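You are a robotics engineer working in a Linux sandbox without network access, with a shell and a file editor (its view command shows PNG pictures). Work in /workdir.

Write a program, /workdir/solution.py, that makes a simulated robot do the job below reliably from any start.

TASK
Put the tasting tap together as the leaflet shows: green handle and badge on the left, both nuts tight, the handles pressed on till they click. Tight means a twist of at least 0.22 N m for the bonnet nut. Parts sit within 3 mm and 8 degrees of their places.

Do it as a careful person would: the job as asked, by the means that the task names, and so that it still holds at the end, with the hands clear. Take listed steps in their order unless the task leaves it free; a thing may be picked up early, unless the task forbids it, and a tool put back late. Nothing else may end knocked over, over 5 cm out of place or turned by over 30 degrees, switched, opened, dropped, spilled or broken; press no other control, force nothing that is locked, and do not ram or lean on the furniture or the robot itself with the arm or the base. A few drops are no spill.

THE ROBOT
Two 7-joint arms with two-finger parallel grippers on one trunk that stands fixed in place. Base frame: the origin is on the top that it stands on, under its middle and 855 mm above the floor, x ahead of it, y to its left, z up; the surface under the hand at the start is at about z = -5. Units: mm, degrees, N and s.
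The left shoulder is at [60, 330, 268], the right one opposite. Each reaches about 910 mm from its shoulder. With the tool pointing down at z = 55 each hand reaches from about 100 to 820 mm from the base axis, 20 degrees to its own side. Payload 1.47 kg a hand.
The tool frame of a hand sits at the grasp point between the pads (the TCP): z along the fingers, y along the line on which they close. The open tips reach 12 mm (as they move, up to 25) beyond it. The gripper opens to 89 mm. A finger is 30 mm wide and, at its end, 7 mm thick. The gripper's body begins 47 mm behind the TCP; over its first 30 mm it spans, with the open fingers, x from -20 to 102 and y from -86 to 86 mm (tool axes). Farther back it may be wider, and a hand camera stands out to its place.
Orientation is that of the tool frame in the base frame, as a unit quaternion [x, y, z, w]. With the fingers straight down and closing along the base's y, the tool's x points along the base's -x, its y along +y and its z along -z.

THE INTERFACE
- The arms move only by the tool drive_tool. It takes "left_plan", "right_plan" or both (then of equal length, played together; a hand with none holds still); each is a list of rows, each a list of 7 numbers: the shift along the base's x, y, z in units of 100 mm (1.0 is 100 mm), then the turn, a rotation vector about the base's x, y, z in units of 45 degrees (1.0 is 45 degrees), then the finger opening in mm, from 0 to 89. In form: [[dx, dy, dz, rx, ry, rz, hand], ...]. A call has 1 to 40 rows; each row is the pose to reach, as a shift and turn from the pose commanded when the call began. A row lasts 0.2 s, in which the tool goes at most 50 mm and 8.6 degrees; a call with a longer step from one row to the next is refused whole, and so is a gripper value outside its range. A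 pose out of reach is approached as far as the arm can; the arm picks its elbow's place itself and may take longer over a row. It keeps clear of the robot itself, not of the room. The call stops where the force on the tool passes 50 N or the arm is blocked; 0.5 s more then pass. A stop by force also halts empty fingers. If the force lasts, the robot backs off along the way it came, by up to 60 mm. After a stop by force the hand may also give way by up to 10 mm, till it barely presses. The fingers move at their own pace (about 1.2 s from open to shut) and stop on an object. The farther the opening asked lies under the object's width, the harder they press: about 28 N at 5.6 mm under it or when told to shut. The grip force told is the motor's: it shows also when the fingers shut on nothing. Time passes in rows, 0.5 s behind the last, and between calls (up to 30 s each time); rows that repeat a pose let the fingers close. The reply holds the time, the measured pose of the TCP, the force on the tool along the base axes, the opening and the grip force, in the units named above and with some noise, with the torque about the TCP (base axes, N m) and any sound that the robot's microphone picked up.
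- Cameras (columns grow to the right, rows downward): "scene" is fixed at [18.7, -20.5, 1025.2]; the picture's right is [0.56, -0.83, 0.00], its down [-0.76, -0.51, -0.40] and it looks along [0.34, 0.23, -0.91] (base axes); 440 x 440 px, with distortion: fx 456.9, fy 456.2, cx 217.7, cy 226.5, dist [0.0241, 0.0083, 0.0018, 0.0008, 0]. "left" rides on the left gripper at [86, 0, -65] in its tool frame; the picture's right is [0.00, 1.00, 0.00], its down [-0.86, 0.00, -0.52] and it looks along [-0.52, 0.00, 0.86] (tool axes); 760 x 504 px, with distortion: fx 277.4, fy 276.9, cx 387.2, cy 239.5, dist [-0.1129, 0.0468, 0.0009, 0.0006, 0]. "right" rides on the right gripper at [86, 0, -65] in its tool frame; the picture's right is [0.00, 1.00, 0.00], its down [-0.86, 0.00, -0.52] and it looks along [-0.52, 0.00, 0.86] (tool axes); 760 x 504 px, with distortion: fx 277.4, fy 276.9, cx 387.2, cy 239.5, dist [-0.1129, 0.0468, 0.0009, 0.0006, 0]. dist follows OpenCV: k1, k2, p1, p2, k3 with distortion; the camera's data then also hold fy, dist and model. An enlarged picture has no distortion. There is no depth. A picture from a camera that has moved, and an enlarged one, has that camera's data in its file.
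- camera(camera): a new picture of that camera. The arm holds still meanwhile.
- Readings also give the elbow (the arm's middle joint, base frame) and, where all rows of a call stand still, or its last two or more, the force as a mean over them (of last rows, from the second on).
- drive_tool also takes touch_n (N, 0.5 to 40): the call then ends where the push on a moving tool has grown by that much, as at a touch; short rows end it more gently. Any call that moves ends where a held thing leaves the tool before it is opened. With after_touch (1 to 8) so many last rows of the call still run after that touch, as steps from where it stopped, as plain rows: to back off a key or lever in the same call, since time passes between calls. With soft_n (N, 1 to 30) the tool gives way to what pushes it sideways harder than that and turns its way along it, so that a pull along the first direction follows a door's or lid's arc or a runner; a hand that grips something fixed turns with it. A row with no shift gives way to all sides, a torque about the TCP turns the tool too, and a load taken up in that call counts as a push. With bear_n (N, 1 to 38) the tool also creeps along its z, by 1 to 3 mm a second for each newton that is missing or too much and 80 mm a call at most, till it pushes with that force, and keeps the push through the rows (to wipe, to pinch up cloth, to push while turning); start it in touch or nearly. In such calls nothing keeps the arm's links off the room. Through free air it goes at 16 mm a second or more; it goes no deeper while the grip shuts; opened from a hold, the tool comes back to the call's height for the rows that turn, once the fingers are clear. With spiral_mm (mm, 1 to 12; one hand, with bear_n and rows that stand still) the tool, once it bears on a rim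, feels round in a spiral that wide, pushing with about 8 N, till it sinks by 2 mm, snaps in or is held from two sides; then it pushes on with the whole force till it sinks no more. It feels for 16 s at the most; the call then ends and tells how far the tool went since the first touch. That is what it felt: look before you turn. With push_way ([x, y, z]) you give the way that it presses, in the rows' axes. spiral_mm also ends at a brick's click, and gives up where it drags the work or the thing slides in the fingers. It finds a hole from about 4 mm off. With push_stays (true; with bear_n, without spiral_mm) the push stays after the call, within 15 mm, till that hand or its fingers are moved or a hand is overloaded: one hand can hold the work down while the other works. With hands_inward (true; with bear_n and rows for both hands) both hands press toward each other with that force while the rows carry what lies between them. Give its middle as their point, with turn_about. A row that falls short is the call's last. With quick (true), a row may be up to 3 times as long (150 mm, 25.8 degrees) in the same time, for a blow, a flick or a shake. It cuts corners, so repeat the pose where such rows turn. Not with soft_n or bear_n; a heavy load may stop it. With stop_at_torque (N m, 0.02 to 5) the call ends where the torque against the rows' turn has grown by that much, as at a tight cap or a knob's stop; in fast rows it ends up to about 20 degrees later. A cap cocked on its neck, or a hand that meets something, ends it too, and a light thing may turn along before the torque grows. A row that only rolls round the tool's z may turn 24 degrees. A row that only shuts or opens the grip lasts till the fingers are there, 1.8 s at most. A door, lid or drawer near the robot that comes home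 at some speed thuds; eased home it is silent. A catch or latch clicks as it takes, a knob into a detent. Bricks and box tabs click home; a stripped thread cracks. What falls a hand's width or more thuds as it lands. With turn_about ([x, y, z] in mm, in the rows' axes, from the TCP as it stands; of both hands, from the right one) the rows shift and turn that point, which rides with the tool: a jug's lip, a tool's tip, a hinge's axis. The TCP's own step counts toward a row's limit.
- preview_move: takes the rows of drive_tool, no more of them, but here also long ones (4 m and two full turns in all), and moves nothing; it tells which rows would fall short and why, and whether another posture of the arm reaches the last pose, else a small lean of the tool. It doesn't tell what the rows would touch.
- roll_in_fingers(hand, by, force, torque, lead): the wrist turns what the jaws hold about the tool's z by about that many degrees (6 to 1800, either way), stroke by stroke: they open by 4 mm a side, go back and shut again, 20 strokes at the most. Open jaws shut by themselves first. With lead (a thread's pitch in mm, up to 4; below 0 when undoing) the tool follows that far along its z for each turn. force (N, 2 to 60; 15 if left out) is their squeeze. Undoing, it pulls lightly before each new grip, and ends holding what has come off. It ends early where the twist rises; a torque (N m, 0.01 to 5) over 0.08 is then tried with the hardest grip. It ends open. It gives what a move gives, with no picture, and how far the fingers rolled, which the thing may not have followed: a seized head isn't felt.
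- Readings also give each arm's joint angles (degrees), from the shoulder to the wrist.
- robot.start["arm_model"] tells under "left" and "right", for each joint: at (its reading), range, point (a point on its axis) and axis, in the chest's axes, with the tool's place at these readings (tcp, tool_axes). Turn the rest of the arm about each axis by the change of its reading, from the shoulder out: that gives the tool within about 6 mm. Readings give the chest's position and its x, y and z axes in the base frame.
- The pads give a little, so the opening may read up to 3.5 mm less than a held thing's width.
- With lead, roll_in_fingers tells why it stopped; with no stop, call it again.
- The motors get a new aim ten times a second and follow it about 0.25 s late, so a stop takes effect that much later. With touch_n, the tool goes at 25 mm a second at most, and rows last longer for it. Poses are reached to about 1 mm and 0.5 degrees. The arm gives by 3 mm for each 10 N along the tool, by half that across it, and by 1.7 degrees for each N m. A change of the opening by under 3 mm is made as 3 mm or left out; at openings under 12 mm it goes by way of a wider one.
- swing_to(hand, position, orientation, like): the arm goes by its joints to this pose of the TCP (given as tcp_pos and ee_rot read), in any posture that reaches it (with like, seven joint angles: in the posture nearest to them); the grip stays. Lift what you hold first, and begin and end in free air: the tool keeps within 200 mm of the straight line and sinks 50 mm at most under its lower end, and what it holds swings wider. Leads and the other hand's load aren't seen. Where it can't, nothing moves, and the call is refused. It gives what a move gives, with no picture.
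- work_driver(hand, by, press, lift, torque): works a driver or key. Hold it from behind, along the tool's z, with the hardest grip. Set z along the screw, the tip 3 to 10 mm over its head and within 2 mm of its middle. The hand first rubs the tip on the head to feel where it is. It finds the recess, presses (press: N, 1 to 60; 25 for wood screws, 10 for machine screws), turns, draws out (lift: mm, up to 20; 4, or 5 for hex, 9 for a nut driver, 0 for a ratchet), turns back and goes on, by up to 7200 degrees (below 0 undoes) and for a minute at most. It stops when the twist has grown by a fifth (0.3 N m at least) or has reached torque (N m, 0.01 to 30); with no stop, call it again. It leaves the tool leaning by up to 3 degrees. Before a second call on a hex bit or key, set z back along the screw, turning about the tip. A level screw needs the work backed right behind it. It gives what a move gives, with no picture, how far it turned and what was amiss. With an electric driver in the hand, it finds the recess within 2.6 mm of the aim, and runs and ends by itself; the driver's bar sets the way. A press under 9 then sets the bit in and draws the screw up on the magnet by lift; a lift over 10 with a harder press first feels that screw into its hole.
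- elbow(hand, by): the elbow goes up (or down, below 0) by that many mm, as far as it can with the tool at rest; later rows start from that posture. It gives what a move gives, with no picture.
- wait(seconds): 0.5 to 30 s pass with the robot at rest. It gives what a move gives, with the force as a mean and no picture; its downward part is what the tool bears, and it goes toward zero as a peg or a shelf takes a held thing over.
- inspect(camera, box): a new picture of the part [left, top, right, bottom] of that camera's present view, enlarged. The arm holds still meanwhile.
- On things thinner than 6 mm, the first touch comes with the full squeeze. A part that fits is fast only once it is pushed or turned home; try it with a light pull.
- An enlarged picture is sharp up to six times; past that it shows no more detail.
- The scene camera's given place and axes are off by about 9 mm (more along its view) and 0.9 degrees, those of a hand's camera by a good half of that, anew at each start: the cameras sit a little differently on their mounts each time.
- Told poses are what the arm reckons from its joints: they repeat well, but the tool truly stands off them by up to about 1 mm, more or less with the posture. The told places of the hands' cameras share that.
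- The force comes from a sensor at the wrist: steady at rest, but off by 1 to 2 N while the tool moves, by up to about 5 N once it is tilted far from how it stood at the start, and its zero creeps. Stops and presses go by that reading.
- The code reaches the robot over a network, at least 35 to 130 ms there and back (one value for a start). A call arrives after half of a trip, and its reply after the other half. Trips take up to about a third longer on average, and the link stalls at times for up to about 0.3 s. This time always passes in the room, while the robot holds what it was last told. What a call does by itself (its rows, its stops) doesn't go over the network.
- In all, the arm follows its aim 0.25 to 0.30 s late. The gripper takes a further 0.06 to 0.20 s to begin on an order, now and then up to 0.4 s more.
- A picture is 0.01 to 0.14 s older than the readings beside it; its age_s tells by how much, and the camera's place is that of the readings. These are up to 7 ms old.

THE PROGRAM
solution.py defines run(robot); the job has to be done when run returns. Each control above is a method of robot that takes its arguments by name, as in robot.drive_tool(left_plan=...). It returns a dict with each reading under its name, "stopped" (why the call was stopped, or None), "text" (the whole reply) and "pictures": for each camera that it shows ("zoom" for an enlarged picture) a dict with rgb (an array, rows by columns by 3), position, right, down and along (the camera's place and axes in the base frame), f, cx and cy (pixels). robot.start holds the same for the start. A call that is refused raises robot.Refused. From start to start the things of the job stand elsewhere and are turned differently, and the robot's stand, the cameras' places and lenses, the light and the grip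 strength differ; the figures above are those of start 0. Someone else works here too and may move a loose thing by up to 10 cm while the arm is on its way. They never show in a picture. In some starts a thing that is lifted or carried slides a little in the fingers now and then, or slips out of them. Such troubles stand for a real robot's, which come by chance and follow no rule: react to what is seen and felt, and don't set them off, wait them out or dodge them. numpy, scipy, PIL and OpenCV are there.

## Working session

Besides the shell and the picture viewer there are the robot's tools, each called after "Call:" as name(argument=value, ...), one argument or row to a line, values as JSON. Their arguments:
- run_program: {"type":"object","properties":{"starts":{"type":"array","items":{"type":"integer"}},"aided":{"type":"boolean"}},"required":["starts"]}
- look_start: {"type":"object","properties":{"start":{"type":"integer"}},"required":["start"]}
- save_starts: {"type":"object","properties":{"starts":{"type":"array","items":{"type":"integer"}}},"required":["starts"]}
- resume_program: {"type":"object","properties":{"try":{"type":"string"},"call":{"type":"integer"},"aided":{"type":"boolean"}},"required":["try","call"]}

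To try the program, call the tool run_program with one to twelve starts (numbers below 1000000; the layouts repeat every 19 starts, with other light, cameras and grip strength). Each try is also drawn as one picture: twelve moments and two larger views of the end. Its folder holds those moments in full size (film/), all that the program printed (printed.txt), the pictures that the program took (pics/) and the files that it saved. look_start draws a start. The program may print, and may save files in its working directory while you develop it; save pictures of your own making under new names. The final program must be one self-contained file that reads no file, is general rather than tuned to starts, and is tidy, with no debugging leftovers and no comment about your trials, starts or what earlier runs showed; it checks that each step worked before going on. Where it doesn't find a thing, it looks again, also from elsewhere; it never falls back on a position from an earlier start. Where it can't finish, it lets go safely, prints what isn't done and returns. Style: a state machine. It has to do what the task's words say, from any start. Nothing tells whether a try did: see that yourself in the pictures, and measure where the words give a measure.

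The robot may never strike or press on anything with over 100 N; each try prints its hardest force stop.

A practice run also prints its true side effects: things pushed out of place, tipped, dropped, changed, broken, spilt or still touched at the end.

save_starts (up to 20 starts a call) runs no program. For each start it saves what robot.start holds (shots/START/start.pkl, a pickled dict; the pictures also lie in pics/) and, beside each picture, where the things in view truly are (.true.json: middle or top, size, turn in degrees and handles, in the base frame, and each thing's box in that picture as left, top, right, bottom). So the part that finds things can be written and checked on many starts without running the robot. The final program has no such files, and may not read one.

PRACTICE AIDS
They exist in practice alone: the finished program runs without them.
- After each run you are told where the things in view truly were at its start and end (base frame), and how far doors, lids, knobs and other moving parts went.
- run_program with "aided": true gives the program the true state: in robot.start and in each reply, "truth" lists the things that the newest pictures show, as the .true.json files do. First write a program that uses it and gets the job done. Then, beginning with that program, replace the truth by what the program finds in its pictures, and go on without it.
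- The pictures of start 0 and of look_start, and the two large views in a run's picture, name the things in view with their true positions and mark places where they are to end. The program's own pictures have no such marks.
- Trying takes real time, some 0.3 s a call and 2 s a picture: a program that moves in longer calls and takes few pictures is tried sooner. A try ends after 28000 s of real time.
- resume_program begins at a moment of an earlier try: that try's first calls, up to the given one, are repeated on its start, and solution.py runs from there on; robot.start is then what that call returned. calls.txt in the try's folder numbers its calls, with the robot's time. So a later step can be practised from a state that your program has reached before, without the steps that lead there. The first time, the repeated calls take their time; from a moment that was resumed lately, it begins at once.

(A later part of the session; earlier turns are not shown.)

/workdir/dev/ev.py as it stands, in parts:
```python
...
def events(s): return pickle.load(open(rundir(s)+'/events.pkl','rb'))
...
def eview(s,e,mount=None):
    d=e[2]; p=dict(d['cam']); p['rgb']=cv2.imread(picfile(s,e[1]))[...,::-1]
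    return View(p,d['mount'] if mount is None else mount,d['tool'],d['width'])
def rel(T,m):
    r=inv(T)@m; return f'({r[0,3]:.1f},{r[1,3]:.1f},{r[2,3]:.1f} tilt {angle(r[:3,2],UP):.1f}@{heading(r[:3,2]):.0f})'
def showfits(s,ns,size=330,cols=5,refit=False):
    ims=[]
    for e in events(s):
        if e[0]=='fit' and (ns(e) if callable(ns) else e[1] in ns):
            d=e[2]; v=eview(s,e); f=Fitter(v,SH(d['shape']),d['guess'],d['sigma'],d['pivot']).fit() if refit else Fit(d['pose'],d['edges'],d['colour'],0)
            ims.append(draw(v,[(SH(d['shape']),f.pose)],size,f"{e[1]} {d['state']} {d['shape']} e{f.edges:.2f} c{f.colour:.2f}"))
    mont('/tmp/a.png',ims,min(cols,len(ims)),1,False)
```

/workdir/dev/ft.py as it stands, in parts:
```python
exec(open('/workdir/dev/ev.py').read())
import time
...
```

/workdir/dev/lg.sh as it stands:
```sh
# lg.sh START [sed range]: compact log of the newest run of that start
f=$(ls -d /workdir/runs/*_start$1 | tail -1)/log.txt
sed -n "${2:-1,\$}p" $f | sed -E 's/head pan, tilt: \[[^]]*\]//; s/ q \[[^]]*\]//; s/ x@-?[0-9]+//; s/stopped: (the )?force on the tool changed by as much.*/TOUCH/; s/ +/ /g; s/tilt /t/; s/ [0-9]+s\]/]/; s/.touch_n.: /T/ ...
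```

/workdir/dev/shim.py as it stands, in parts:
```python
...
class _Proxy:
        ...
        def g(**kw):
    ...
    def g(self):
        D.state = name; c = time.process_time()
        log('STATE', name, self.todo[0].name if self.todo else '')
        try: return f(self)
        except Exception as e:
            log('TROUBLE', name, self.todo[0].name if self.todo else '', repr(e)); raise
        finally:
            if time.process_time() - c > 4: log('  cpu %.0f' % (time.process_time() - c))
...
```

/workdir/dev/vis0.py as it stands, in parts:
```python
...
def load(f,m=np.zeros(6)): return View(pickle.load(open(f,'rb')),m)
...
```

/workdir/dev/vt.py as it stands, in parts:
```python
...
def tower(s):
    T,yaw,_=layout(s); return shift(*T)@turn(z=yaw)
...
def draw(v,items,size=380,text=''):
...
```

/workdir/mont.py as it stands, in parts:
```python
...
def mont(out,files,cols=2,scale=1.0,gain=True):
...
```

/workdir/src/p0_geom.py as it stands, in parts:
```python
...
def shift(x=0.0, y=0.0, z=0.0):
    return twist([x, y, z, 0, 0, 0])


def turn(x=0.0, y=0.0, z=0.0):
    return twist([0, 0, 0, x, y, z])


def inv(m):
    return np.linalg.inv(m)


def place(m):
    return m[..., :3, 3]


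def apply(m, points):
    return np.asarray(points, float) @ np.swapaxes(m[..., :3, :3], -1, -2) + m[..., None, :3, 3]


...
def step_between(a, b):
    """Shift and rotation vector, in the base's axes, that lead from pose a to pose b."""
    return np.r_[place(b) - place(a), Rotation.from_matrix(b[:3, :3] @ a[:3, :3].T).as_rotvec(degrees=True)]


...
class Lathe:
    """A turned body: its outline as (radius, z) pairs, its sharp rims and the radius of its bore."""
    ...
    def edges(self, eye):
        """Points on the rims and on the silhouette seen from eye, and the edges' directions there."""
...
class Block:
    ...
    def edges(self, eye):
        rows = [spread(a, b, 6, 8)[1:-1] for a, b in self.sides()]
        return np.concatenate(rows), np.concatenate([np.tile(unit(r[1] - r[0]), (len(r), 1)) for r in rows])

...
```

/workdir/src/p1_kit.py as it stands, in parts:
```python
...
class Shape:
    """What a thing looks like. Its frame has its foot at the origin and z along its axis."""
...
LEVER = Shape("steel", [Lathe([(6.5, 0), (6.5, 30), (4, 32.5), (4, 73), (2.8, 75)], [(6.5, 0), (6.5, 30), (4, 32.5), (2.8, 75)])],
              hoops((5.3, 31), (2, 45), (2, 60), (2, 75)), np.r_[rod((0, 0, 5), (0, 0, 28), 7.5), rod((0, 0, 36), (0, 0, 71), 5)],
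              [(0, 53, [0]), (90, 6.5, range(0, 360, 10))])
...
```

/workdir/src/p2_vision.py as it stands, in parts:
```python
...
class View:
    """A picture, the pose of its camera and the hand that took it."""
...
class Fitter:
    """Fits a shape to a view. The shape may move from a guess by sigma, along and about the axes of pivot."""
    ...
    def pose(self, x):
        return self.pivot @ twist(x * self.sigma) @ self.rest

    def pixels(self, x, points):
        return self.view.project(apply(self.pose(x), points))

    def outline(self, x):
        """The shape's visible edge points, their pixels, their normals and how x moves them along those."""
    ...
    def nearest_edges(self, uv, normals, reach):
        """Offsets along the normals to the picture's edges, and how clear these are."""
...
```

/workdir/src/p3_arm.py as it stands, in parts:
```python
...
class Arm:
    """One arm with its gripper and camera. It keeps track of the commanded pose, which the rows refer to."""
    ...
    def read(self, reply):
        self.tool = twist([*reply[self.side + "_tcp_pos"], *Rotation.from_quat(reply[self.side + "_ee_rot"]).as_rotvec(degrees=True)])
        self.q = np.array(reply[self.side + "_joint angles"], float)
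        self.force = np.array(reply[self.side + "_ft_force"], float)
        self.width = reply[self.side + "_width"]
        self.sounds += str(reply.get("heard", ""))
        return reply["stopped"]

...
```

```bash
cd /workdir && grep -n "STATE\|TROUBLE" runs/020_start46/log.txt | cut -c1-140 | head -90
```

```text
1:[0 0s] STATE survey drip grid
6:[9 15s] STATE calibrate drip grid
17:[19 37s] STATE calibrate drip grid
29:[30 59s] STATE find drip grid
36:[37 61s] STATE approach drip grid
39:[39 67s] STATE grasp drip grid
47:[46 77s] STATE carry drip grid
52:[50 84s] STATE insert drip grid
60:[57 95s] STATE check drip grid
62:[58 95s] STATE find left lever
69:[65 99s] STATE approach left lever
72:[67 105s] STATE grasp left lever
80:[74 114s] STATE carry left lever
84:[77 117s] STATE insert left lever
91:[83 127s] STATE check left lever
93:[84 127s] STATE find right lever
101:[89 130s] STATE approach right lever
104:[91 137s] STATE grasp right lever
106:[92 137s] TROUBLE grasp right lever Trouble('the right lever is no longer where it was')
107:[92 137s] STATE recover right lever
110:[94 140s] STATE find right lever
118:[99 141s] STATE approach right lever
121:[101 148s] STATE grasp right lever
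123:[102 148s] TROUBLE grasp right lever Trouble('the right lever is no longer where it was')
124:[102 148s] STATE recover right lever
127:[104 151s] STATE find right lever
135:[110 153s] STATE approach right lever
138:[112 159s] STATE grasp right lever
146:[119 169s] STATE carry right lever
150:[122 172s] STATE insert right lever
158:[129 185s] STATE check right lever
160:[130 185s] STATE find left seal ring
164:[134 187s] STATE approach left seal ring
168:[136 200s] STATE grasp left seal ring
176:[143 210s] STATE carry left seal ring
181:[147 215s] STATE insert left seal ring
188:[153 226s] STATE check left seal ring
194:[158 236s] TROUBLE check left seal ring Trouble("the left seal ring isn't on its seat")
195:[158 236s] STATE recover left seal ring
198:[160 239s] STATE find left seal ring
202:[164 241s] STATE approach left seal ring
203:[164 241s] TROUBLE approach left seal ring Trouble('the left seal ring is out of reach')
204:[164 241s] STATE recover left seal ring
207:[166 246s] STATE find left seal ring
211:[170 248s] STATE approach left seal ring
212:[170 248s] TROUBLE approach left seal ring Trouble('the left seal ring is out of reach')
213:[170 248s] STATE recover left seal ring
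216:[172 252s] STATE find left seal ring
220:[176 253s] STATE approach left seal ring
221:[176 253s] TROUBLE approach left seal ring Trouble('the left seal ring is out of reach')
222:[176 253s] STATE recover left seal ring
225:[178 258s] STATE find left seal ring
229:[182 259s] STATE approach left seal ring
230:[182 259s] TROUBLE approach left seal ring Trouble('the left seal ring is out of reach')
231:[182 259s] STATE recover left seal ring
234:[184 264s] STATE find left seal ring
238:[188 265s] STATE approach left seal ring
239:[188 265s] TROUBLE approach left seal ring Trouble('the left seal ring is out of reach')
240:[188 265s] STATE recover left seal ring
243:[190 269s] STATE find left seal ring
247:[194 270s] STATE approach left seal ring
248:[194 270s] TROUBLE approach left seal ring Trouble('the left seal ring is out of reach')
249:[194 270s] STATE recover left seal ring
252:[196 275s] STATE find left seal ring
256:[200 276s] STATE approach left seal ring
257:[200 276s] TROUBLE approach left seal ring Trouble('the left seal ring is out of reach')
258:[200 276s] STATE recover left seal ring
261:[202 281s] STATE finish left seal ring
```

```bash
cd /workdir && sh dev/lg.sh 46 '93,204' 170
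```

```text
[84] STATE find right lever
[85] swing l (20.3,249.3,400.1 t0.1@48) F [ 0.2 -0.5 -0.1] w 22.0 dq 1 
[87] fit RING (-95.4,188.9,11.6 t0.3@-127) moved [-0.4 -1.1 -0.4] e0.68 c1.00 s0.66
[88] fit RING (-95.6,278.7,11.6 t0.2@-173) moved [-0.6 -1.3 -0.4] e0.67 c1.00 s0.65
[89] fit LEVER (-9.5,193.2,-0.0 t0.5@71) moved [ 0.5 3.2 -0. ] e0.33 c0.38 s0.19
[89] fit LEVER (-7.4,127.8,16.9 t104.2@94) moved [ 4.6 0.6 10.4] e0.26 c0.48 s0.14
[89] fit LEVER (-11.6,232.5,11.4 t95.2@-89) moved [ 0.4 -0.2 4.9] e0.17 c0.50 s0.09
[89] fit LEVER (-10.8,182.4,-1.2 t20.5@84) moved [ -2.8 -17.6 -1.4] e0.57 c0.94 s0.48
[89] STATE approach right lever
[90] drive l (20.1,250.1,400.2 t0.1@47) F [-0.1 -0.2 -0.1] w 28.1 
[91] swing l (-5.0,209.1,140.6 t20.5@83) F [ 0.6 1.1 -0.3] w 28.1 dq 3 
[91] STATE grasp right lever
[92] fit LEVER (-9.6,179.5,-4.2 t27.0@92) moved [ 1.2 -2.9 -3. ] e0.34 c0.05 s0.02
[92] TROUBLE grasp right lever Trouble('the right lever is no longer where it was')
[92] STATE recover right lever
[93] drive l (-5.1,209.3,200.6 t20.6@84) F [ 0.6 1. -0.4] w 28.1 
[94] drive l (-5.1,209.3,200.6 t20.6@84) F [ 0.6 0.7 -0.3] w 40.0 
[94] STATE find right lever
[95] swing l (19.9,250.3,399.8 t0.1@48) F [-0.1 -0.1 -0.4] w 40.0 dq 1 
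[97] fit RING (-95.6,189.1,11.7 t0.4@-131) moved [-0.6 -0.9 -0.3] e0.69 c1.00 s0.67
[98] fit RING (-95.3,279.0,11.6 t0.2@-166) moved [-0.3 -1. -0.4] e0.69 c1.00 s0.67
[99] fit LEVER (-9.0,193.9,-0.0 t0.2@157) moved [ 1. 3.9 -0. ] e0.33 c0.39 s0.20
[99] fit LEVER (-11.9,128.6,-0.7 t82.3@89) moved [ 0.1 1.4 -7.2] e0.19 c0.55 s0.12
[99] fit LEVER (-3.2,232.2,11.5 t96.4@-100) moved [-0.4 0.3 5. ] e0.17 c0.56 s0.11
[99] fit LEVER (-11.0,183.5,-2.5 t18.4@81) moved [ -3. -16.5 -2.8] e0.55 c0.98 s0.47
[99] STATE approach right lever
[100] drive l (19.9,249.9,399.7 t0.3@21) F [ 0. -0.3 -0.4] w 28.1 
[101] swing l (-3.4,206.7,139.6 t18.4@81) F [ 0.6 0.9 -0.2] w 28.1 dq 2 
[101] STATE grasp right lever
[102] fit LEVER (-10.5,178.6,-0.3 t32.4@87) moved [ 0.6 -4.8 2.2] e0.45 c0.04 s0.09
[102] TROUBLE grasp right lever Trouble('the right lever is no longer where it was')
[102] STATE recover right lever
[103] drive l (-3.5,207.8,200.3 t18.2@81) F [ 0.6 1.2 -0.1] w 28.1 
[104] drive l (-3.3,206.9,200.2 t18.2@81) F [ 0.7 0.8 -0.3] w 40.0 
[104] STATE find right lever
[105] swing l (20.1,250.2,400.1 t0.1@-132) F [ 0.1 -0.1 -0.4] w 40.0 dq 3 
[107] fit RING (-95.4,189.0,11.6 t0.3@-126) moved [-0.4 -1. -0.4] e0.66 c1.00 s0.64
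[108] fit RING (-95.3,278.8,11.6 t0.2@-170) moved [-0.3 -1.2 -0.4] e0.67 c1.00 s0.65
[109] fit LEVER (-9.3,193.4,-0.0 t0.3@64) moved [ 0.7 3.4 -0. ] e0.32 c0.44 s0.21
[109] fit LEVER (0.7,130.0,-7.4 t74.4@104) moved [ 3.5 1.9 -13.9] e0.19 c0.55 s0.09
[109] fit LEVER (-23.1,230.8,13.4 t98.1@-78) moved [-1.9 -1.1 6.9] e0.17 c0.52 s0.09
[110] fit LEVER (-10.8,278.8,-0.2 t0.4@19) moved [-0.8 -1.2 -0.2] e0.76 c0.88 s0.74
[110] STATE approach right lever
[111] drive l (20.1,249.9,399.7 t0.2@-87) F [-0.1 -0.2 -0.2] w 28.1 
[112] swing l (-10.0,279.3,146.5 t0.3@14) F [ 0.1 -0.3 0.1] w 28.1 dq 1 
[112] STATE grasp right lever
[113] fit LEVER (-10.1,279.7,-0.6 t0.2@-161) moved [ 0.7 0.9 -0.4] e0.71 c0.87 s0.68
[114] drive l (-10.6,279.8,110.9 t0.1@-102) F [ 0.2 -0.3 0. ] w 28.1 
[115] drive l (-10.4,279.3,75.9 t0.3@-129) F [ 0.2 -0.1 0. ] w 28.1 {T5} 
[116] drive l (-10.3,279.3,75.9 t0.3@-129) F [0.5 0. 0.1] w 8.1 
[117] drive l (-10.4,279.3,75.9 t0.3@-129) F [ 0.7 -0.1 0. ] w 8.1 
[118] drive l (-10.5,279.5,106.7 t0.3@-129) F [ 0.4 -0.1 -0.4] w 8.1 
[119] drive l (-10.7,279.6,146.5 t0.3@-129) F [ 0.2 -0.2 -0.8] w 8.1 
[119] STATE carry right lever
[120] fit LEVER (-9.6,279.8,67.4 t1.8@-38) moved [ 0.8 -0.2 -2.6] e0.70 c1.00 s0.65
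[121] drive l (-10.7,279.7,236.3 t0.1@-102) F [ 0. -0.2 -0.6] w 8.1 
[122] swing l (-30.4,-54.5,295.0 t1.8@80) F [-0.2 -0.1 -0.3] w 8.1 dq 1 
[122] STATE insert right lever
[123] fit COLLAR (-29.8,-58.2,175.8 t0.0@-86) moved [ 0.2 -0.7 -0.2] e0.89 c0.99 s0.87
[124] fit LEVER (-30.2,-58.3,215.9 t0.3@-139) moved [ 0.5 -0.4 -0.1] e0.75 c1.00 s0.74
[125] drive l (-29.2,-54.3,295.0 t2.2@72) F [ 0.1 -0.3 -0.8] w 8.1 
[126] drive l (-29.6,-55.3,243.7 t2.3@77) F [ 2. -4.3 -1. ] w 8.1 {T5} stopped in row 29 (left hand): the force on the tool changed by as much as was asked; the commanded
[127] drive l (-29.7,-55.6,240.2 t2.1@77) F [ 3.9 -7. -6. ] w 8.1 {T5} stopped in row 4 (left hand): the force on the tool changed by as much as was asked; the commanded 
[128] drive l (-29.6,-55.6,240.0 t2.1@77) F [ 0.2 -0.2 -0.2] w 22.0 
[129] drive l (-29.6,-53.5,298.1 t2.1@77) F [ 0.2 0.1 -0.1] w 22.0 
[129] STATE check right lever
[130] fit STEM (-29.5,-56.3,157.8 t2.8@-105) moved [ 0.5 1.2 -2.2] e0.95 c0.99 s0.91
[130] STATE find left seal ring
[131] swing l (21.0,248.4,399.8 t0.1@-42) F [ 0. -0.1 -0.1] w 22.0 dq 1 
[133] fit RING (-95.1,189.0,11.6 t0.4@-123) moved [-0.1 -1. -0.4] e0.67 c1.00 s0.65
[134] fit RING (-95.2,278.8,11.6 t0.2@-169) moved [-0.2 -1.2 -0.4] e0.66 c1.00 s0.64
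[134] STATE approach left seal ring
[135] drive l (20.3,249.9,399.7 t0.1@-42) F [ 0. -0.4 0. ] w 38.9 
[136] swing l (-95.5,188.2,104.7 t0.2@-117) F [ 0.4 -0.2 0.1] w 38.9 dq 0 
[136] cpu 8
[136] STATE grasp left seal ring
[137] fit RING (-96.1,189.9,10.6 t0.7@-137) moved [-1. 0.8 -1.1] e0.79 c1.00 s0.68
[138] drive l (-96.2,189.8,68.7 t0.6@-140) F [ 0.2 -0.1 0. ] w 38.9 
[139] drive l (-96.4,189.8,33.8 t0.7@-131) F [0. 0. 0.2] w 38.9 {T5} 
[140] drive l (-96.5,189.8,33.8 t0.7@-131) F [-0.1 0.2 0.3] w 19.1 
[141] drive l (-96.5,189.8,33.8 t0.7@-131) F [-0.1 -0.2 0.4] w 19.1 
[142] drive l (-96.3,189.7,63.8 t0.6@-140) F [ 0.1 -0.3 0.2] w 19.1 
[143] drive l (-96.5,189.0,104.1 t0.7@-131) F [-0.2 0.2 0.1] w 19.1 
[143] STATE carry left seal ring
[144] fit RING (-97.7,188.2,79.4 t0.3@-138) moved [-1.6 -0.8 -1.4] e0.95 c0.39 s0.82
[145] drive l (-97.2,189.5,194.8 t0.7@-131) F [ 0.3 -0.2 -0.1] w 19.1 
[146] swing l (-28.9,57.3,306.4 t0.5@-170) F [ 0.3 -0.1 0.2] w 19.1 dq 2 
[147] drive l (-28.4,57.8,277.4 t0.6@-173) F [ 0.2 -0.1 0.2] w 19.1 
[147] STATE insert left seal ring
[148] fit COLLAR (-30.4,58.2,175.8 t0.0@-86) moved [-0.4 0.7 -0.2] e0.79 c0.84 s0.76
[149] fit RING (-30.3,58.7,252.2 t0.2@-138) moved [-0.6 0.5 -0.6] e0.92 c0.36 s0.79
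[150] drive l (-28.4,57.0,277.0 t0.5@-170) F [0.1 0.1 0.2] w 19.1 
[151] drive l (-29.6,57.6,223.1 t0.5@-170) F [-0.8 -0.2 0.4] w 19.1 {T5} stopped in row 30 (left hand): the force on the tool changed by as much as was asked; the command
[152] drive l (-28.0,57.1,221.9 t0.5@-170) F [ 0. -0.2 0.1] w 33.6 
[153] drive l (-28.5,57.5,276.9 t0.5@-170) F [ 0.2 0.1 -0.1] w 33.6 
[153] STATE check left seal ring
[154] fit RING (-32.3,58.3,188.3 t0.5@163) moved [-2.3 0.8 -3.7] e0.82 c0.75 s0.74
[155] swing l (-29.8,57.2,341.9 t0.3@143) F [-0.1 -0.2 -0.1] w 33.6 dq 2 
[156] fit RING (-28.9,58.2,188.1 t2.0@12) moved [ 1.1 0.7 -3.9] e0.83 c0.78 s0.75
[157] swing l (-30.1,57.5,342.1 t0.0@-90) F [ 0.2 0.2 -0.2] w 33.6 dq 4 
[158] fit RING (-31.0,55.7,187.3 t0.5@-105) moved [-1. -1.8 -4.7] e0.80 c0.75 s0.70
[158] TROUBLE check left seal ring Trouble("the left seal ring isn't on its seat")
[158] STATE recover left seal ring
[159] drive l (-30.1,57.9,401.7 t0.0@-90) F [0.3 0.2 0. ] w 33.6 
[160] drive l (-30.0,58.0,401.9 t0.0@-90) F [0.3 0.2 0. ] w 39.7 
[160] STATE find left seal ring
[161] swing l (19.6,248.9,399.5 t0.0@-90) F [0.1 0.1 0.2] w 39.7 dq 1 
[163] fit RING (-95.3,278.9,11.6 t0.2@-163) moved [-0.3 -1.1 -0.4] e0.69 c1.00 s0.68
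[164] fit RING (-95.3,279.0,11.6 t0.2@-158) moved [-0.3 -1. -0.4] e0.67 c1.00 s0.65
[164] STATE approach left seal ring
[164] TROUBLE approach left seal ring Trouble('the left seal ring is out of reach')
[164] STATE recover left seal ring
```

```bash
cd /workdir && rm -f /tmp/a.png && python - <<'E'
exec(open('dev/ev.py').read())
showfits(46,[92,102,113,120,124,130,137,144,149,154])
E
```

```text
(no output)
```

View /tmp/a.png

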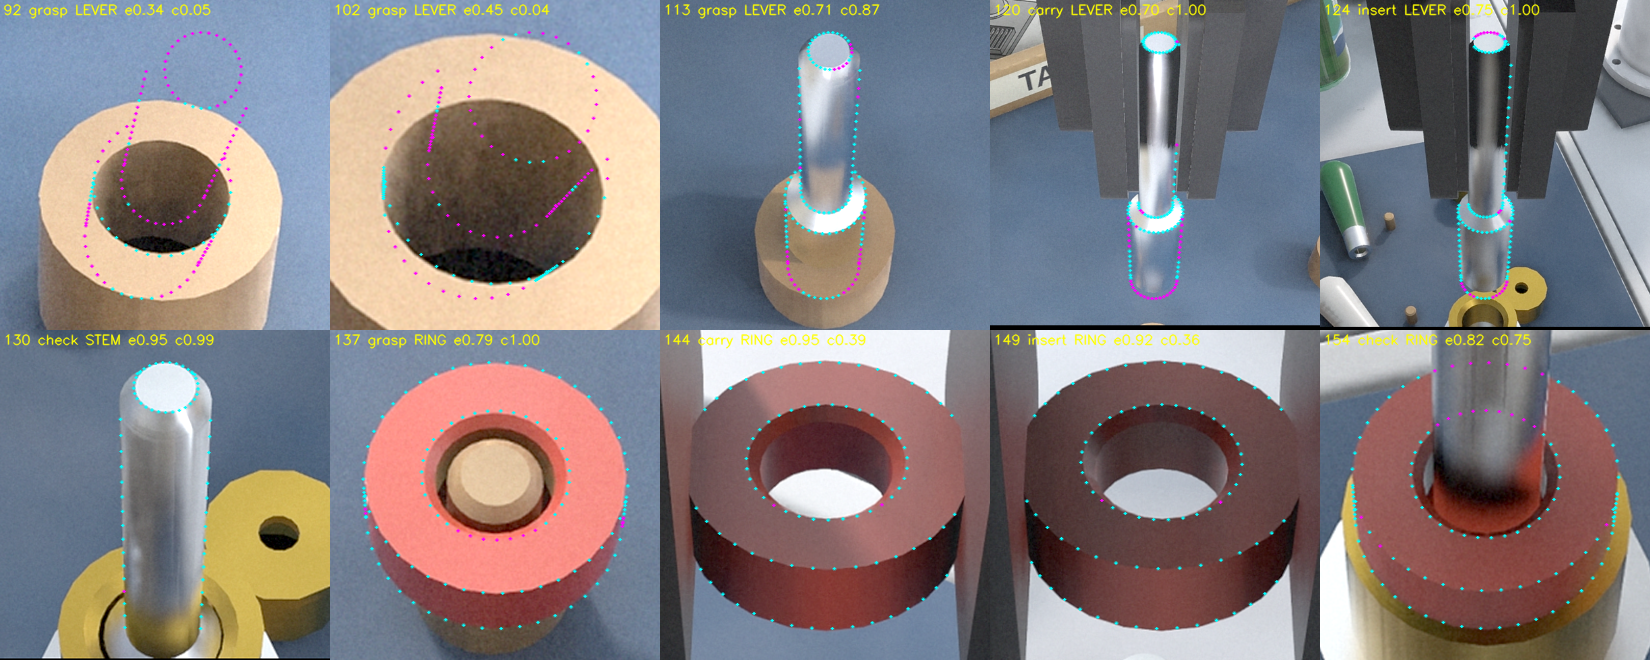

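```bash
cd /workdir && cat > dev/dim.py <<'E'
exec(open('/workdir/dev/ev.py').read())
def fitdims(make,p0,items,sig=None,rounds=8,verbose=True):
    """items: (view,pose,sigma6). Joint fit of shape parameters and small pose offsets."""
    p=np.array(p0,float); sig=np.ones(len(p)) if sig is None else np.array(sig,float); X=[np.zeros(6) for _ in items]
    F=[Fitter(v,make(p),m,s) for v,m,s in items]
    for it in range(rounds):
        n=len(p); N=n+6*len(items); H=np.eye(N); g=np.zeros(N); g[:n]=-(p-p0)/sig; ag=[]
        for k,(f,x) in enumerate(zip(F,X)):
            f.shape=make(p); P,uv,nn,sl=f.outline(x); off,cl=f.nearest_edges(uv,nn,(3 if it<3 else 2)*f.grain); w=cl/(1+(off/f.grain/(2 if it<3 else 1))**4); ag.append(w.mean())
            J=np.zeros((len(P),N)); J[:,n+6*k:n+6*k+6]=sl
            eye=apply(inv(f.pose(x)),[f.view.eye])[0]; A=np.concatenate([b.edges(eye)[0] for b in f.shape.bodies])
            idx=np.linalg.norm(P[:,None]-A[None],axis=2).argmin(1)
            for j in range(n):
                for e in (1e-4,-1e-4):
                    q=p.copy(); q[j]+=e*sig[j]; B=np.concatenate([b.edges(eye)[0] for b in make(q).bodies])
                    if len(B)==len(A): J[:,j]=((f.pixels(x,B[idx])-uv)*nn).sum(1)/e; break
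            W=J.T*w/(0.8*f.grain)**2; H+=W@J; g+=W@off; g[n+6*k:n+6*k+6]-=x
        d=np.linalg.solve(H,g); p+=d[:n]*sig
        for k in range(len(items)): X[k]=X[k]+d[n+6*k:n+6*k+6]
    if verbose:
        print('dims',p.round(2),'sd',(np.sqrt(np.diag(inv(H)))[:n]*sig).round(2)); 
        for f,x,a in zip(F,X,ag): print('  ',(x*f.sigma).round(2),'e%.2f'%a)
    return p,[f.pose(x) for f,x in zip(F,X)]
def ev(s,n): return next(e for e in events(s) if e[0] in('fit','snap') and e[1]==n)
def showd(sh,items,poses,size=400,cols=4): mont('/tmp/a.png',[draw(v,[(sh,m)],size) for (v,_,_),m in zip(items,poses)],cols,1,False)
E
for s in 46 51; do grep -n "fit \(LEVER\|STEM\|RING\)" runs/020_start$s/log.txt | grep -v "^$" | awk '{print $1,$4}' | tr '\n' ' '; echo; done
python - <<'E'
exec(open('/workdir/dev/dim.py').read())
for s in (46,51):
    for e in events(s):
        if e[0]=='fit' and e[2]['state']!='find' and e[2]['shape'] in('LEVER','STEM','RING'): print(s,e[1],e[2]['state'],e[2]['shape'],rel(e[2]['tower'],e[2]['pose']),'tool',rel(e[2]['tower'],e[2]['tool']@turn(x=180)), 'in tool',place(inv(e[2]['tool'])@e[2]['pose']))
    E=events(s)[-1][2]
    for h in E: print(h,step_between(tower(s),E[h]['tower']))
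E
```

```text
31:[33 RING 32:[34 RING 34:[36 LEVER 35:[37 LEVER 65:[62 RING 66:[63 RING 67:[64 LEVER 68:[65 LEVER 73:[68 LEVER 81:[75 LEVER 86:[79 LEVER 92:[84 STEM 95:[87 RING 96:[88 RING 97:[89 LEVER 98:[89 LEVER 99:[89 LEVER 100:[89 LEVER 105:[92 LEVER 112:[97 RING 113:[98 RING 114:[99 LEVER 115:[99 LEVER 116:[99 LEVER 117:[99 LEVER 122:[102 LEVER 129:[107 RING 130:[108 RING 131:[109 LEVER 132:[109 LEVER 133:[109 LEVER 134:[110 LEVER 139:[113 LEVER 147:[120 LEVER 152:[124 LEVER 159:[130 STEM 162:[133 RING 163:[134 RING 169:[137 RING 177:[144 RING 183:[149 RING 189:[154 RING 191:[156 RING 193:[158 RING 200:[163 RING 201:[164 RING 209:[169 RING 210:[170 RING 218:[175 RING 219:[176 RING 227:[181 RING 228:[182 RING 236:[187 RING 237:[188 RING 245:[193 RING 246:[194 RING 254:[199 RING 255:[200 RING 
32:[34 RING 33:[35 RING 35:[37 LEVER 36:[38 LEVER 53:[51 RING 54:[52 RING 56:[54 LEVER 57:[55 LEVER 87:[80 RING 88:[81 RING 89:[82 LEVER 90:[83 LEVER 95:[86 LEVER 103:[93 LEVER 108:[97 LEVER 115:[103 STEM 118:[106 RING 119:[107 RING 120:[108 LEVER 121:[109 LEVER 126:[112 LEVER 134:[119 LEVER 139:[123 LEVER 147:[128 LEVER 151:[131 LEVER 159:[138 STEM 162:[141 RING 163:[142 RING 169:[145 RING 177:[152 RING 183:[157 RING 191:[162 RING 195:[165 RING 203:[170 RING 207:[173 RING 215:[178 RING 219:[181 RING 231:[187 RING 235:[190 RING 241:[195 RING 243:[197 RING 245:[199 RING 252:[204 RING 253:[205 RING 261:[210 RING 262:[211 RING 
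46 68 grasp LEVER (-10.3,189.3,-0.6 tilt 0.2@77) tool (-10.6,189.0,147.2 tilt 0.2@40) in tool [  0.82   0.59 147.8 ]
46 75 carry LEVER (-10.2,188.6,68.1 tilt 1.4@-97) tool (-10.0,189.4,146.6 tilt 0.2@40) in tool [-0.54  0.19 78.49]
46 79 insert LEVER (-30.2,57.7,215.4 tilt 0.2@-116) tool (-29.3,60.1,295.5 tilt 1.7@77) in tool [-0.16 -0.33 80.12]
46 84 check STEM (-29.5,59.4,157.9 tilt 2.5@-103) tool (-29.5,60.3,296.6 tilt 1.9@78) in tool [  3.63   0.05 138.7 ]
46 92 grasp LEVER (-9.6,179.5,-4.2 tilt 27.0@92) tool (-5.0,209.1,140.6 tilt 20.5@83) in tool [ 22.59   1.61 146.08]
46 102 grasp LEVER (-10.5,178.6,-0.3 tilt 32.4@87) tool (-3.4,206.7,139.6 tilt 18.4@81) in tool [ 16.92   0.22 141.85]
46 113 grasp LEVER (-10.1,279.7,-0.6 tilt 0.2@-161) tool (-10.0,279.3,146.5 tilt 0.3@14) in tool [ -0.25   0.72 147.07]
46 120 carry LEVER (-9.6,279.8,67.4 tilt 1.8@-38) tool (-10.7,279.6,146.5 tilt 0.3@-129) in tool [-0.82  0.37 79.08]
46 124 insert LEVER (-30.2,-58.3,215.9 tilt 0.3@-139) tool (-30.4,-54.5,295.0 tilt 1.8@80) in tool [-1.11  0.93 79.22]
46 130 check STEM (-29.5,-56.3,157.8 tilt 2.8@-105) tool (-29.6,-53.5,298.1 tilt 2.1@77) in tool [  2.59   0.63 140.25]
46 137 grasp RING (-96.1,189.9,10.6 tilt 0.7@-137) tool (-95.5,188.2,104.7 tilt 0.2@-117) in tool [ 0.15 -1.62 94.13]
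46 144 carry RING (-97.7,188.2,79.4 tilt 0.3@-138) tool (-96.5,189.0,104.1 tilt 0.7@-131) in tool [-1.7   0.11 24.65]
46 149 insert RING (-30.3,58.7,252.2 tilt 0.2@-138) tool (-28.4,57.8,277.4 tilt 0.6@-173) in tool [-2.36 -0.22 25.21]
46 154 check RING (-32.3,58.3,188.3 tilt 0.5@163) tool (-28.5,57.5,276.9 tilt 0.5@-170) in tool [-4.51  0.56 88.6 ]
46 156 check RING (-28.9,58.2,188.1 tilt 2.0@12) tool (-29.8,57.2,341.9 tilt 0.3@143) in tool [ -0.53   1.42 153.8 ]
46 158 check RING (-31.0,55.7,187.3 tilt 0.5@-105) tool (-30.1,57.5,342.1 tilt 0.0@-90) in tool [ -1.92  -0.17 154.78]
right [-0.26 -0.05 -0.48 -0.    0.    0.08]
left [-0.11  0.14 -0.4  -0.    0.   -0.06]
51 86 grasp LEVER (-10.1,189.4,-0.5 tilt 0.6@84) tool (-9.9,190.5,146.2 tilt 0.1@46) in tool [ -0.84   0.29 146.73]
51 93 carry LEVER (-10.7,189.2,68.0 tilt 1.5@-109) tool (-10.3,190.7,146.5 tilt 0.8@71) in tool [-0.47  0.08 78.6 ]
51 97 insert LEVER (-31.0,56.5,215.9 tilt 1.0@75) tool (-29.2,61.1,294.7 tilt 2.3@75) in tool [-1.74 -0.49 79.03]
51 103 check STEM (-29.5,58.7,158.4 tilt 1.7@-114) tool (-29.1,61.2,295.3 tilt 1.5@77) in tool [  1.01   0.08 137.01]
51 112 grasp LEVER (-10.5,279.6,-0.6 tilt 0.4@39) tool (-9.6,279.7,146.4 tilt 0.0@90) in tool [ -0.82  -0.3  147.09]
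51 119 carry LEVER (-11.6,279.8,66.9 tilt 1.5@-152) tool (-10.7,280.1,145.9 tilt 0.4@41) in tool [-0.51 -0.3  79.01]
51 123 insert LEVER (-32.0,-57.2,214.4 tilt 0.3@34) tool (-27.2,-55.2,294.7 tilt 1.7@26) in tool [-2.71 -0.5  80.4 ]
51 128 carry LEVER (-30.1,-57.5,246.2 tilt 0.6@8) tool (-26.0,-55.9,325.9 tilt 1.6@18) in tool [-2.14 -0.17 79.79]
51 131 insert LEVER (-32.4,-58.8,214.9 tilt 0.7@35) tool (-26.9,-56.5,295.6 tilt 1.0@22) in tool [-4.53 -0.54 80.79]
51 138 check STEM (-28.6,-57.2,158.6 tilt 1.6@-161) tool (-26.1,-56.3,296.3 tilt 0.2@-22) in tool [ -2.41  -0.15 137.68]
51 145 grasp RING (-95.8,189.9,10.5 tilt 0.9@-146) tool (-94.8,189.3,104.9 tilt 0.6@-146) in tool [-1.52 -0.91 94.41]
51 152 carry RING (-97.1,189.1,79.4 tilt 0.7@-172) tool (-95.8,189.8,104.8 tilt 0.9@-134) in tool [-1.79  0.1  25.45]
51 157 insert RING (-29.9,57.6,251.3 tilt 0.4@-54) tool (-28.2,56.6,277.7 tilt 0.7@-121) in tool [-2.04 -0.18 26.31]
51 162 carry RING (-29.8,58.4,291.5 tilt 1.1@-12) tool (-28.5,57.5,317.0 tilt 0.6@-169) in tool [-1.69 -0.42 25.43]
51 165 insert RING (-30.6,57.6,252.0 tilt 0.4@-13) tool (-29.5,57.0,277.4 tilt 1.4@180) in tool [-1.81 -0.16 25.3 ]
51 170 carry RING (-30.5,58.0,291.6 tilt 0.6@24) tool (-29.4,57.8,317.5 tilt 1.6@168) in tool [-1.8   0.15 25.79]
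51 173 insert RING (-30.4,57.6,251.9 tilt 0.3@-26) tool (-29.3,57.1,277.4 tilt 2.1@180) in tool [-2.03  0.01 25.37]
51 178 carry RING (-30.0,58.6,291.7 tilt 0.4@-7) tool (-29.2,58.0,317.1 tilt 2.4@175) in tool [-2.08 -0.22 25.33]
51 181 insert RING (-29.5,57.6,251.9 tilt 0.2@171) tool (-28.8,57.0,277.3 tilt 3.0@173) in tool [-2.11 -0.17 25.24]
51 187 carry RING (-30.1,58.1,351.0 tilt 0.7@-16) tool (-29.3,57.7,376.4 tilt 2.5@172) in tool [-1.96 -0.05 25.24]
51 190 insert RING (-30.7,58.0,251.7 tilt 0.0@67) tool (-29.7,57.3,277.1 tilt 3.3@-171) in tool [-2.46 -0.45 25.26]
51 195 check RING (-32.5,59.1,188.1 tilt 1.3@-136) tool (-29.7,58.0,277.8 tilt 3.3@-173) in tool [-7.97 -0.51 89.34]
51 197 check RING (-28.6,59.4,187.0 tilt 1.8@-26) tool (-29.8,57.1,342.5 tilt 0.4@174) in tool [ -0.7    2.37 155.41]
51 199 check RING (-31.2,57.3,188.0 tilt 2.3@-81) tool (-30.1,57.4,342.4 tilt 0.3@159) in tool [ -0.41  -1.66 154.33]
right [-0.01 -0.05  0.23  0.   -0.   -0.07]
left [ 0.09 -0.06  0.25  0.   -0.    0.01]
```

```bash
cd /workdir && rm -f /tmp/a.png; grep -A4 "fit LEVER\|fit RING" runs/020_start51/log.txt runs/020_start46/log.txt | grep "w 8.1 \|w 19" | grep -E ",(7[0-9]|3[0-9])\.[0-9] " | cut -c1-110; python - <<'E'
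exec(open('/workdir/dev/dim.py').read())
def lever(p):
    R,r,z1,z2,z3,H,rt,rb,zb=p
    return Shape("steel",[Lathe([(rb,0),(R,zb),(R,z1),(r,z2),(r,z3),(rt,H)],[(R,zb),(R,z1),(r,z2),(rt,H)])],LEVER.core,[])
items=[]
for s,n,y in((46,68,190),(46,113,280),(51,86,190),(51,112,280)): items.append((eview(s,ev(s,n)),tower(s)@shift(-10,y,0),(.5,.5,.3,.3,.3,0)))
for s,n in((46,75),(46,79),(46,120),(46,124),(51,93),(51,97),(51,119),(51,123)): e=ev(s,n); items.append((eview(s,e),e[2]['tool']@shift(z=75.8)@turn(x=180),(.6,.3,.4,.3,.3,0)))
for s,n,y in((46,84,57.5),(46,130,-57.5),(51,103,57.5),(51,138,-57.5)): items.append((eview(s,ev(s,n)),tower(s)@shift(-30,y,160),(.5,.5,.3,.3,.3,0)))
p,P=fitdims(lever,[6.5,4,30,32.5,73,75,2.8,4.5,2],items,rounds=12)
showd(lever(p),items[2:14],P[2:14],400,4)
E
```

```text
runs/020_start51/log.txt-[89 133s]     drive l (-10.1,189.9,75.5 tilt 0.8@71 x@75) q [ 22   3   6 142   1  35 
runs/020_start51/log.txt-[90 134s]     drive l (-10.1,189.8,75.5 tilt 0.8@71 x@75) q [ 22   3   6 142   1  35 
runs/020_start51/log.txt-[115 167s]     drive l (-10.0,280.0,75.6 tilt 0.4@41 x@30) q [ 20   1  -4 144   1  35
runs/020_start51/log.txt-[116 168s]     drive l (-9.9,280.1,75.6 tilt 0.4@41 x@30) q [ 20   1  -4 144   1  35 
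runs/020_start51/log.txt-[148 222s]     drive l (-96.0,189.6,34.1 tilt 0.9@-134 x@30) q [ 31  -3   3 160  -2  
runs/020_start51/log.txt-[149 222s]     drive l (-96.0,189.6,34.1 tilt 0.9@-134 x@30) q [ 31  -3   3 160  -2  
runs/020_start46/log.txt-[71 111s]     drive l (-10.3,189.5,75.9 tilt 0.2@40 x@75) q [ 16  -3   1 149   0  34 
runs/020_start46/log.txt-[72 112s]     drive l (-10.3,189.6,75.9 tilt 0.2@40 x@75) q [ 16  -3   1 149   0  34 
runs/020_start46/log.txt-[116 165s]     drive l (-10.3,279.3,75.9 tilt 0.3@-129 x@150) q [  2  -5   2 151   0 
runs/020_start46/log.txt-[117 166s]     drive l (-10.4,279.3,75.9 tilt 0.3@-129 x@150) q [  2  -5   2 151   0 
runs/020_start46/log.txt-[140 206s]     drive l (-96.5,189.8,33.8 tilt 0.7@-131 x@30) q [ 21 -10   0 167  -1  
runs/020_start46/log.txt-[141 207s]     drive l (-96.5,189.8,33.8 tilt 0.7@-131 x@30) q [ 21 -10   0 167  -1  
dims [ 6.27  3.94 29.32 31.42 70.67 74.39  2.61  4.5   1.04] sd [0.01 0.01 0.18 0.19 0.24 0.14 0.01 1.   0.25]
   [-0.11 -0.14 -0.02 -0.13  0.08  0.  ] e0.80
   [-0.18 -0.11 -0.08  0.01  0.04  0.  ] e0.76
   [-0.08 -0.32  0.07 -0.   -0.01  0.  ] e0.80
   [-0.27 -0.19  0.09 -0.08 -0.03  0.  ] e0.85
   [ 0.3  -0.05 -0.   -0.18  0.06  0.  ] e0.79
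   [-0.    0.79 -0.72  0.21 -0.06  0.  ] e0.75
   [ 0.38  0.28 -0.36 -0.1  -0.12  0.  ] e0.76
   [ 0.85 -0.35  0.11 -0.38  0.05  0.  ] e0.84
   [ 0.12 -0.08  0.22  0.1  -0.16  0.  ] e0.90
   [-0.1   0.27 -0.08  0.35 -0.12  0.  ] e0.93
   [ 0.26  0.19 -0.25  0.02  0.05  0.  ] e0.91
   [ 0.35  0.4  -0.32  0.02 -0.11  0.  ] e0.79
   [ 0.04  0.11 -0.05 -0.14  0.17  0.  ] e0.95
   [-0.3  -0.62  0.12 -0.21  0.14  0.  ] e0.96
   [-0.12 -0.26  0.1   0.01 -0.03  0.  ] e0.91
   [-0.11 -0.28  0.03 -0.11  0.12  0.  ] e0.81
```

View /tmp/a.png

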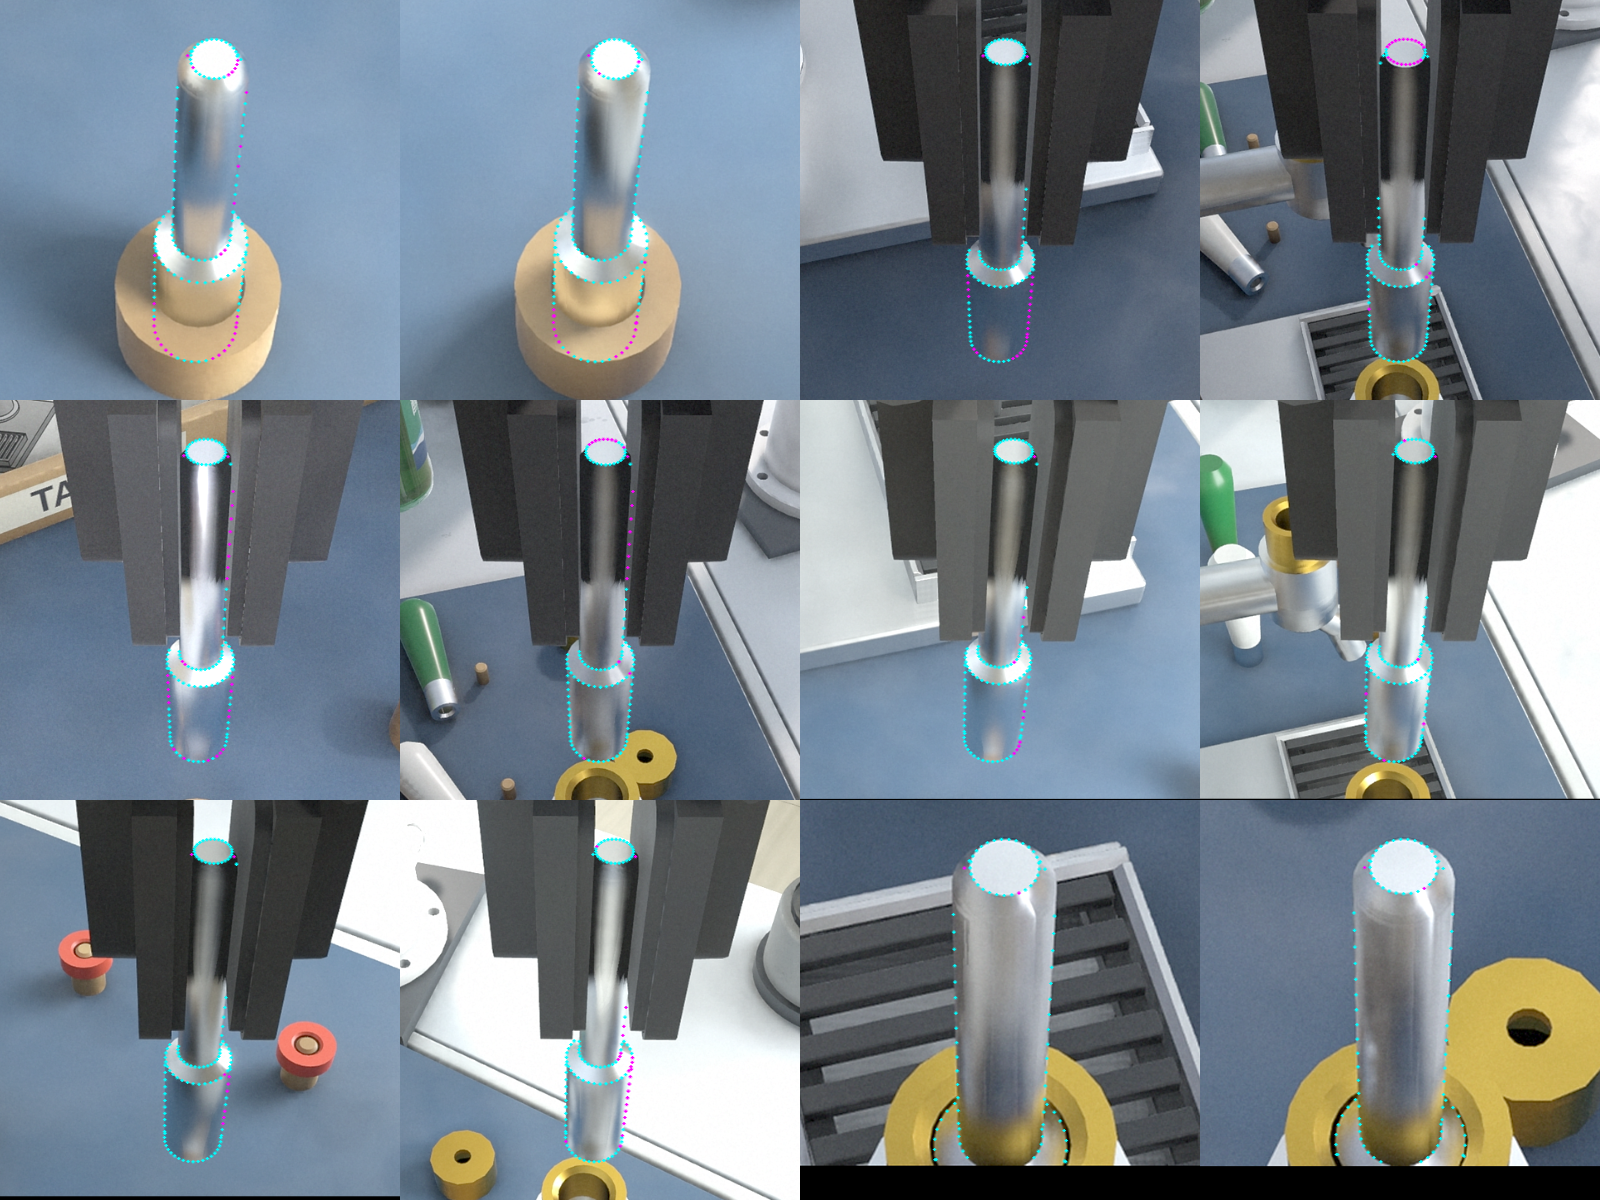

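```bash
cd /workdir && python - <<'E'
exec(open('/workdir/dev/dim.py').read())
st=pickle.load(open('shots/46/start.pkl','rb'))
class R: start=st
A={h:Arm(R,h) for h in('left','right')}
for e in events(46):
    if e[0]=='fit' and e[2]['state']!='find':
        d=e[2]; v=View(dict(d['cam'],rgb=np.zeros((5,5,3))))
        c=d['tool']@A[d['side']].camera_on_tool
        print(e[1],d['state'],d['shape'],step_between(c,v.told), d['cam'].get('age_s'))
print(d['cam'])
E
head -c 1500 runs/020_start46/calls.txt | tail -c 700
```

```text
11 calibrate COLLARS [ 0.04  0.26  0.1   0.02 -0.04  0.12] 0.091
13 calibrate COLLARS [-0.22  0.1   0.24 -0.01  0.05  0.03] 0.092
15 calibrate COLLARS [-0.1   0.07 -0.18  0.01  0.24 -0.02] 0.096
17 calibrate COLLARS [-0.07  0.21 -0.16 -0.05  0.06 -0.03] 0.083
19 calibrate COLLARS [-0.06  0.29  0.03  0.07 -0.08  0.02] 0.085
22 calibrate COLLARS [ 0.02  0.28 -0.43 -0.1  -0.01 -0.01] 0.108
24 calibrate COLLARS [ 0.15  0.07 -0.37 -0.11  0.   -0.09] 0.103
26 calibrate COLLARS [ 0.84 -0.06 -0.51  0.1   0.18 -0.07] 0.096
28 calibrate COLLARS [ 0.16  0.22 -0.19  0.03  0.18  0.04] 0.102
30 calibrate COLLARS [-0.19  0.31 -0.11  0.09 -0.02  0.02] 0.096
40 grasp GRID [-0.05 -0.14 -0.19  0.05  0.04 -0.05] 0.102
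47 carry GRID [ 0.18 -0.14 -0.05  0.06  0.02  0.02] 0.084
51 insert GRID [ 0.15 -0.11 -0.32  0.01  0.2  -0.1 ] 0.108
58 check GRID [ 0.36 -0.44 -0.36  0.1   0.1  -0.04] 0.092
68 grasp LEVER [-0.08  0.44 -0.42 -0.08  0.01 -0.02] 0.083
75 carry LEVER [ 0.12  0.04 -0.12 -0.11  0.01  0.02] 0.081
78 insert COLLAR [ 0.    0.22 -0.69 -0.06  0.07 -0.1 ] 0.085
79 insert LEVER [ 0.    0.32 -0.69 -0.04  0.08 -0.1 ] 0.088
84 check STEM [ 0.16  0.13 -0.55 -0.13  0.07 -0.04] 0.1
92 grasp LEVER [-0.23 -0.06 -0.2  -0.17 -0.03 -0.06] 0.091
102 grasp LEVER [ 0.4   0.05  0.09  0.    0.09 -0.08] 0.105
113 grasp LEVER [-0.18  0.11 -0.27 -0.05  0.   -0.03] 0.086
120 carry LEVER [ 0.31  0.46 -0.14 -0.13  0.06 -0.02] 0.111
123 insert COLLAR [ 0.31  0.26 -0.39 -0.14  0.03 -0.02] 0.086
124 insert LEVER [ 0.61 -0.04  0.01 -0.16  0.03  0.1 ] 0.08
130 check STEM [ 0.14  0.11 -0.16 -0.07  0.09 -0.06] 0.108
137 grasp RING [ 0.35  0.58  0.2   0.02  0.06 -0.08] 0.098
144 carry RING [ 0.1   0.05 -0.35 -0.1   0.11 -0.01] 0.08
148 insert COLLAR [-0.05  0.25 -1.01  0.08  0.24 -0.02] 0.101
149 insert RING [-0.15  0.35 -1.01  0.08  0.25 -0.02] 0.094
154 check RING [ 0.42 -0.22 -0.14  0.04  0.08 -0.  ] 0.105
156 check RING [-0.09 -0.22 -0.17  0.04 -0.01  0.06] 0.104
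158 check RING [ 0.35  0.14 -0.2  -0.11  0.06 -0.08] 0.1
{'position': array([415. , 167.9, 408.5]), 'right': array([ 0.9 , -0.43,  0.  ]), 'down': array([-0.37, -0.77,  0.52]), 'along': array([-0.22, -0.47, -0.86]), 'f': 1629.4, 'cx': 402.7, 'cy': 536.7, 'age_s': 0.1, 'n': 158, 'side': 'left'}
ve_tool
45 76.3 s drive_tool
46 77.3 s drive_tool
47 77.4 s inspect
48 79.3 s drive_tool
49 81.7 s swing_to
50 84.3 s drive_tool
51 84.4 s inspect
52 85.3 s drive_tool
53 88.4 s drive_tool
54 91.6 s drive_tool
55 93.0 s drive_tool
56 94.0 s drive_tool
57 95.4 s drive_tool
58 95.5 s inspect
59 97.2 s drive_tool
60 98.9 s swing_to
61 99.0 s inspect
62 99.1 s inspect
63 99.4 s inspect
64 99.7 s inspect
65 99.9 s inspect
66 103.0 s drive_tool
67 104.7 s swing_to
68 104.8 s inspect
69 106.1 s drive_tool
70 109.1 s drive_tool
71 110.7 s drive_tool
72 111.7 s drive_tool
73 113.3 s drive_tool
74 114.3 s drive_tool
75 114.4 s inspect
76 116.1 s swing_to
77 116.9 s drive_tool
78 117.0 s inspect
79 117
```

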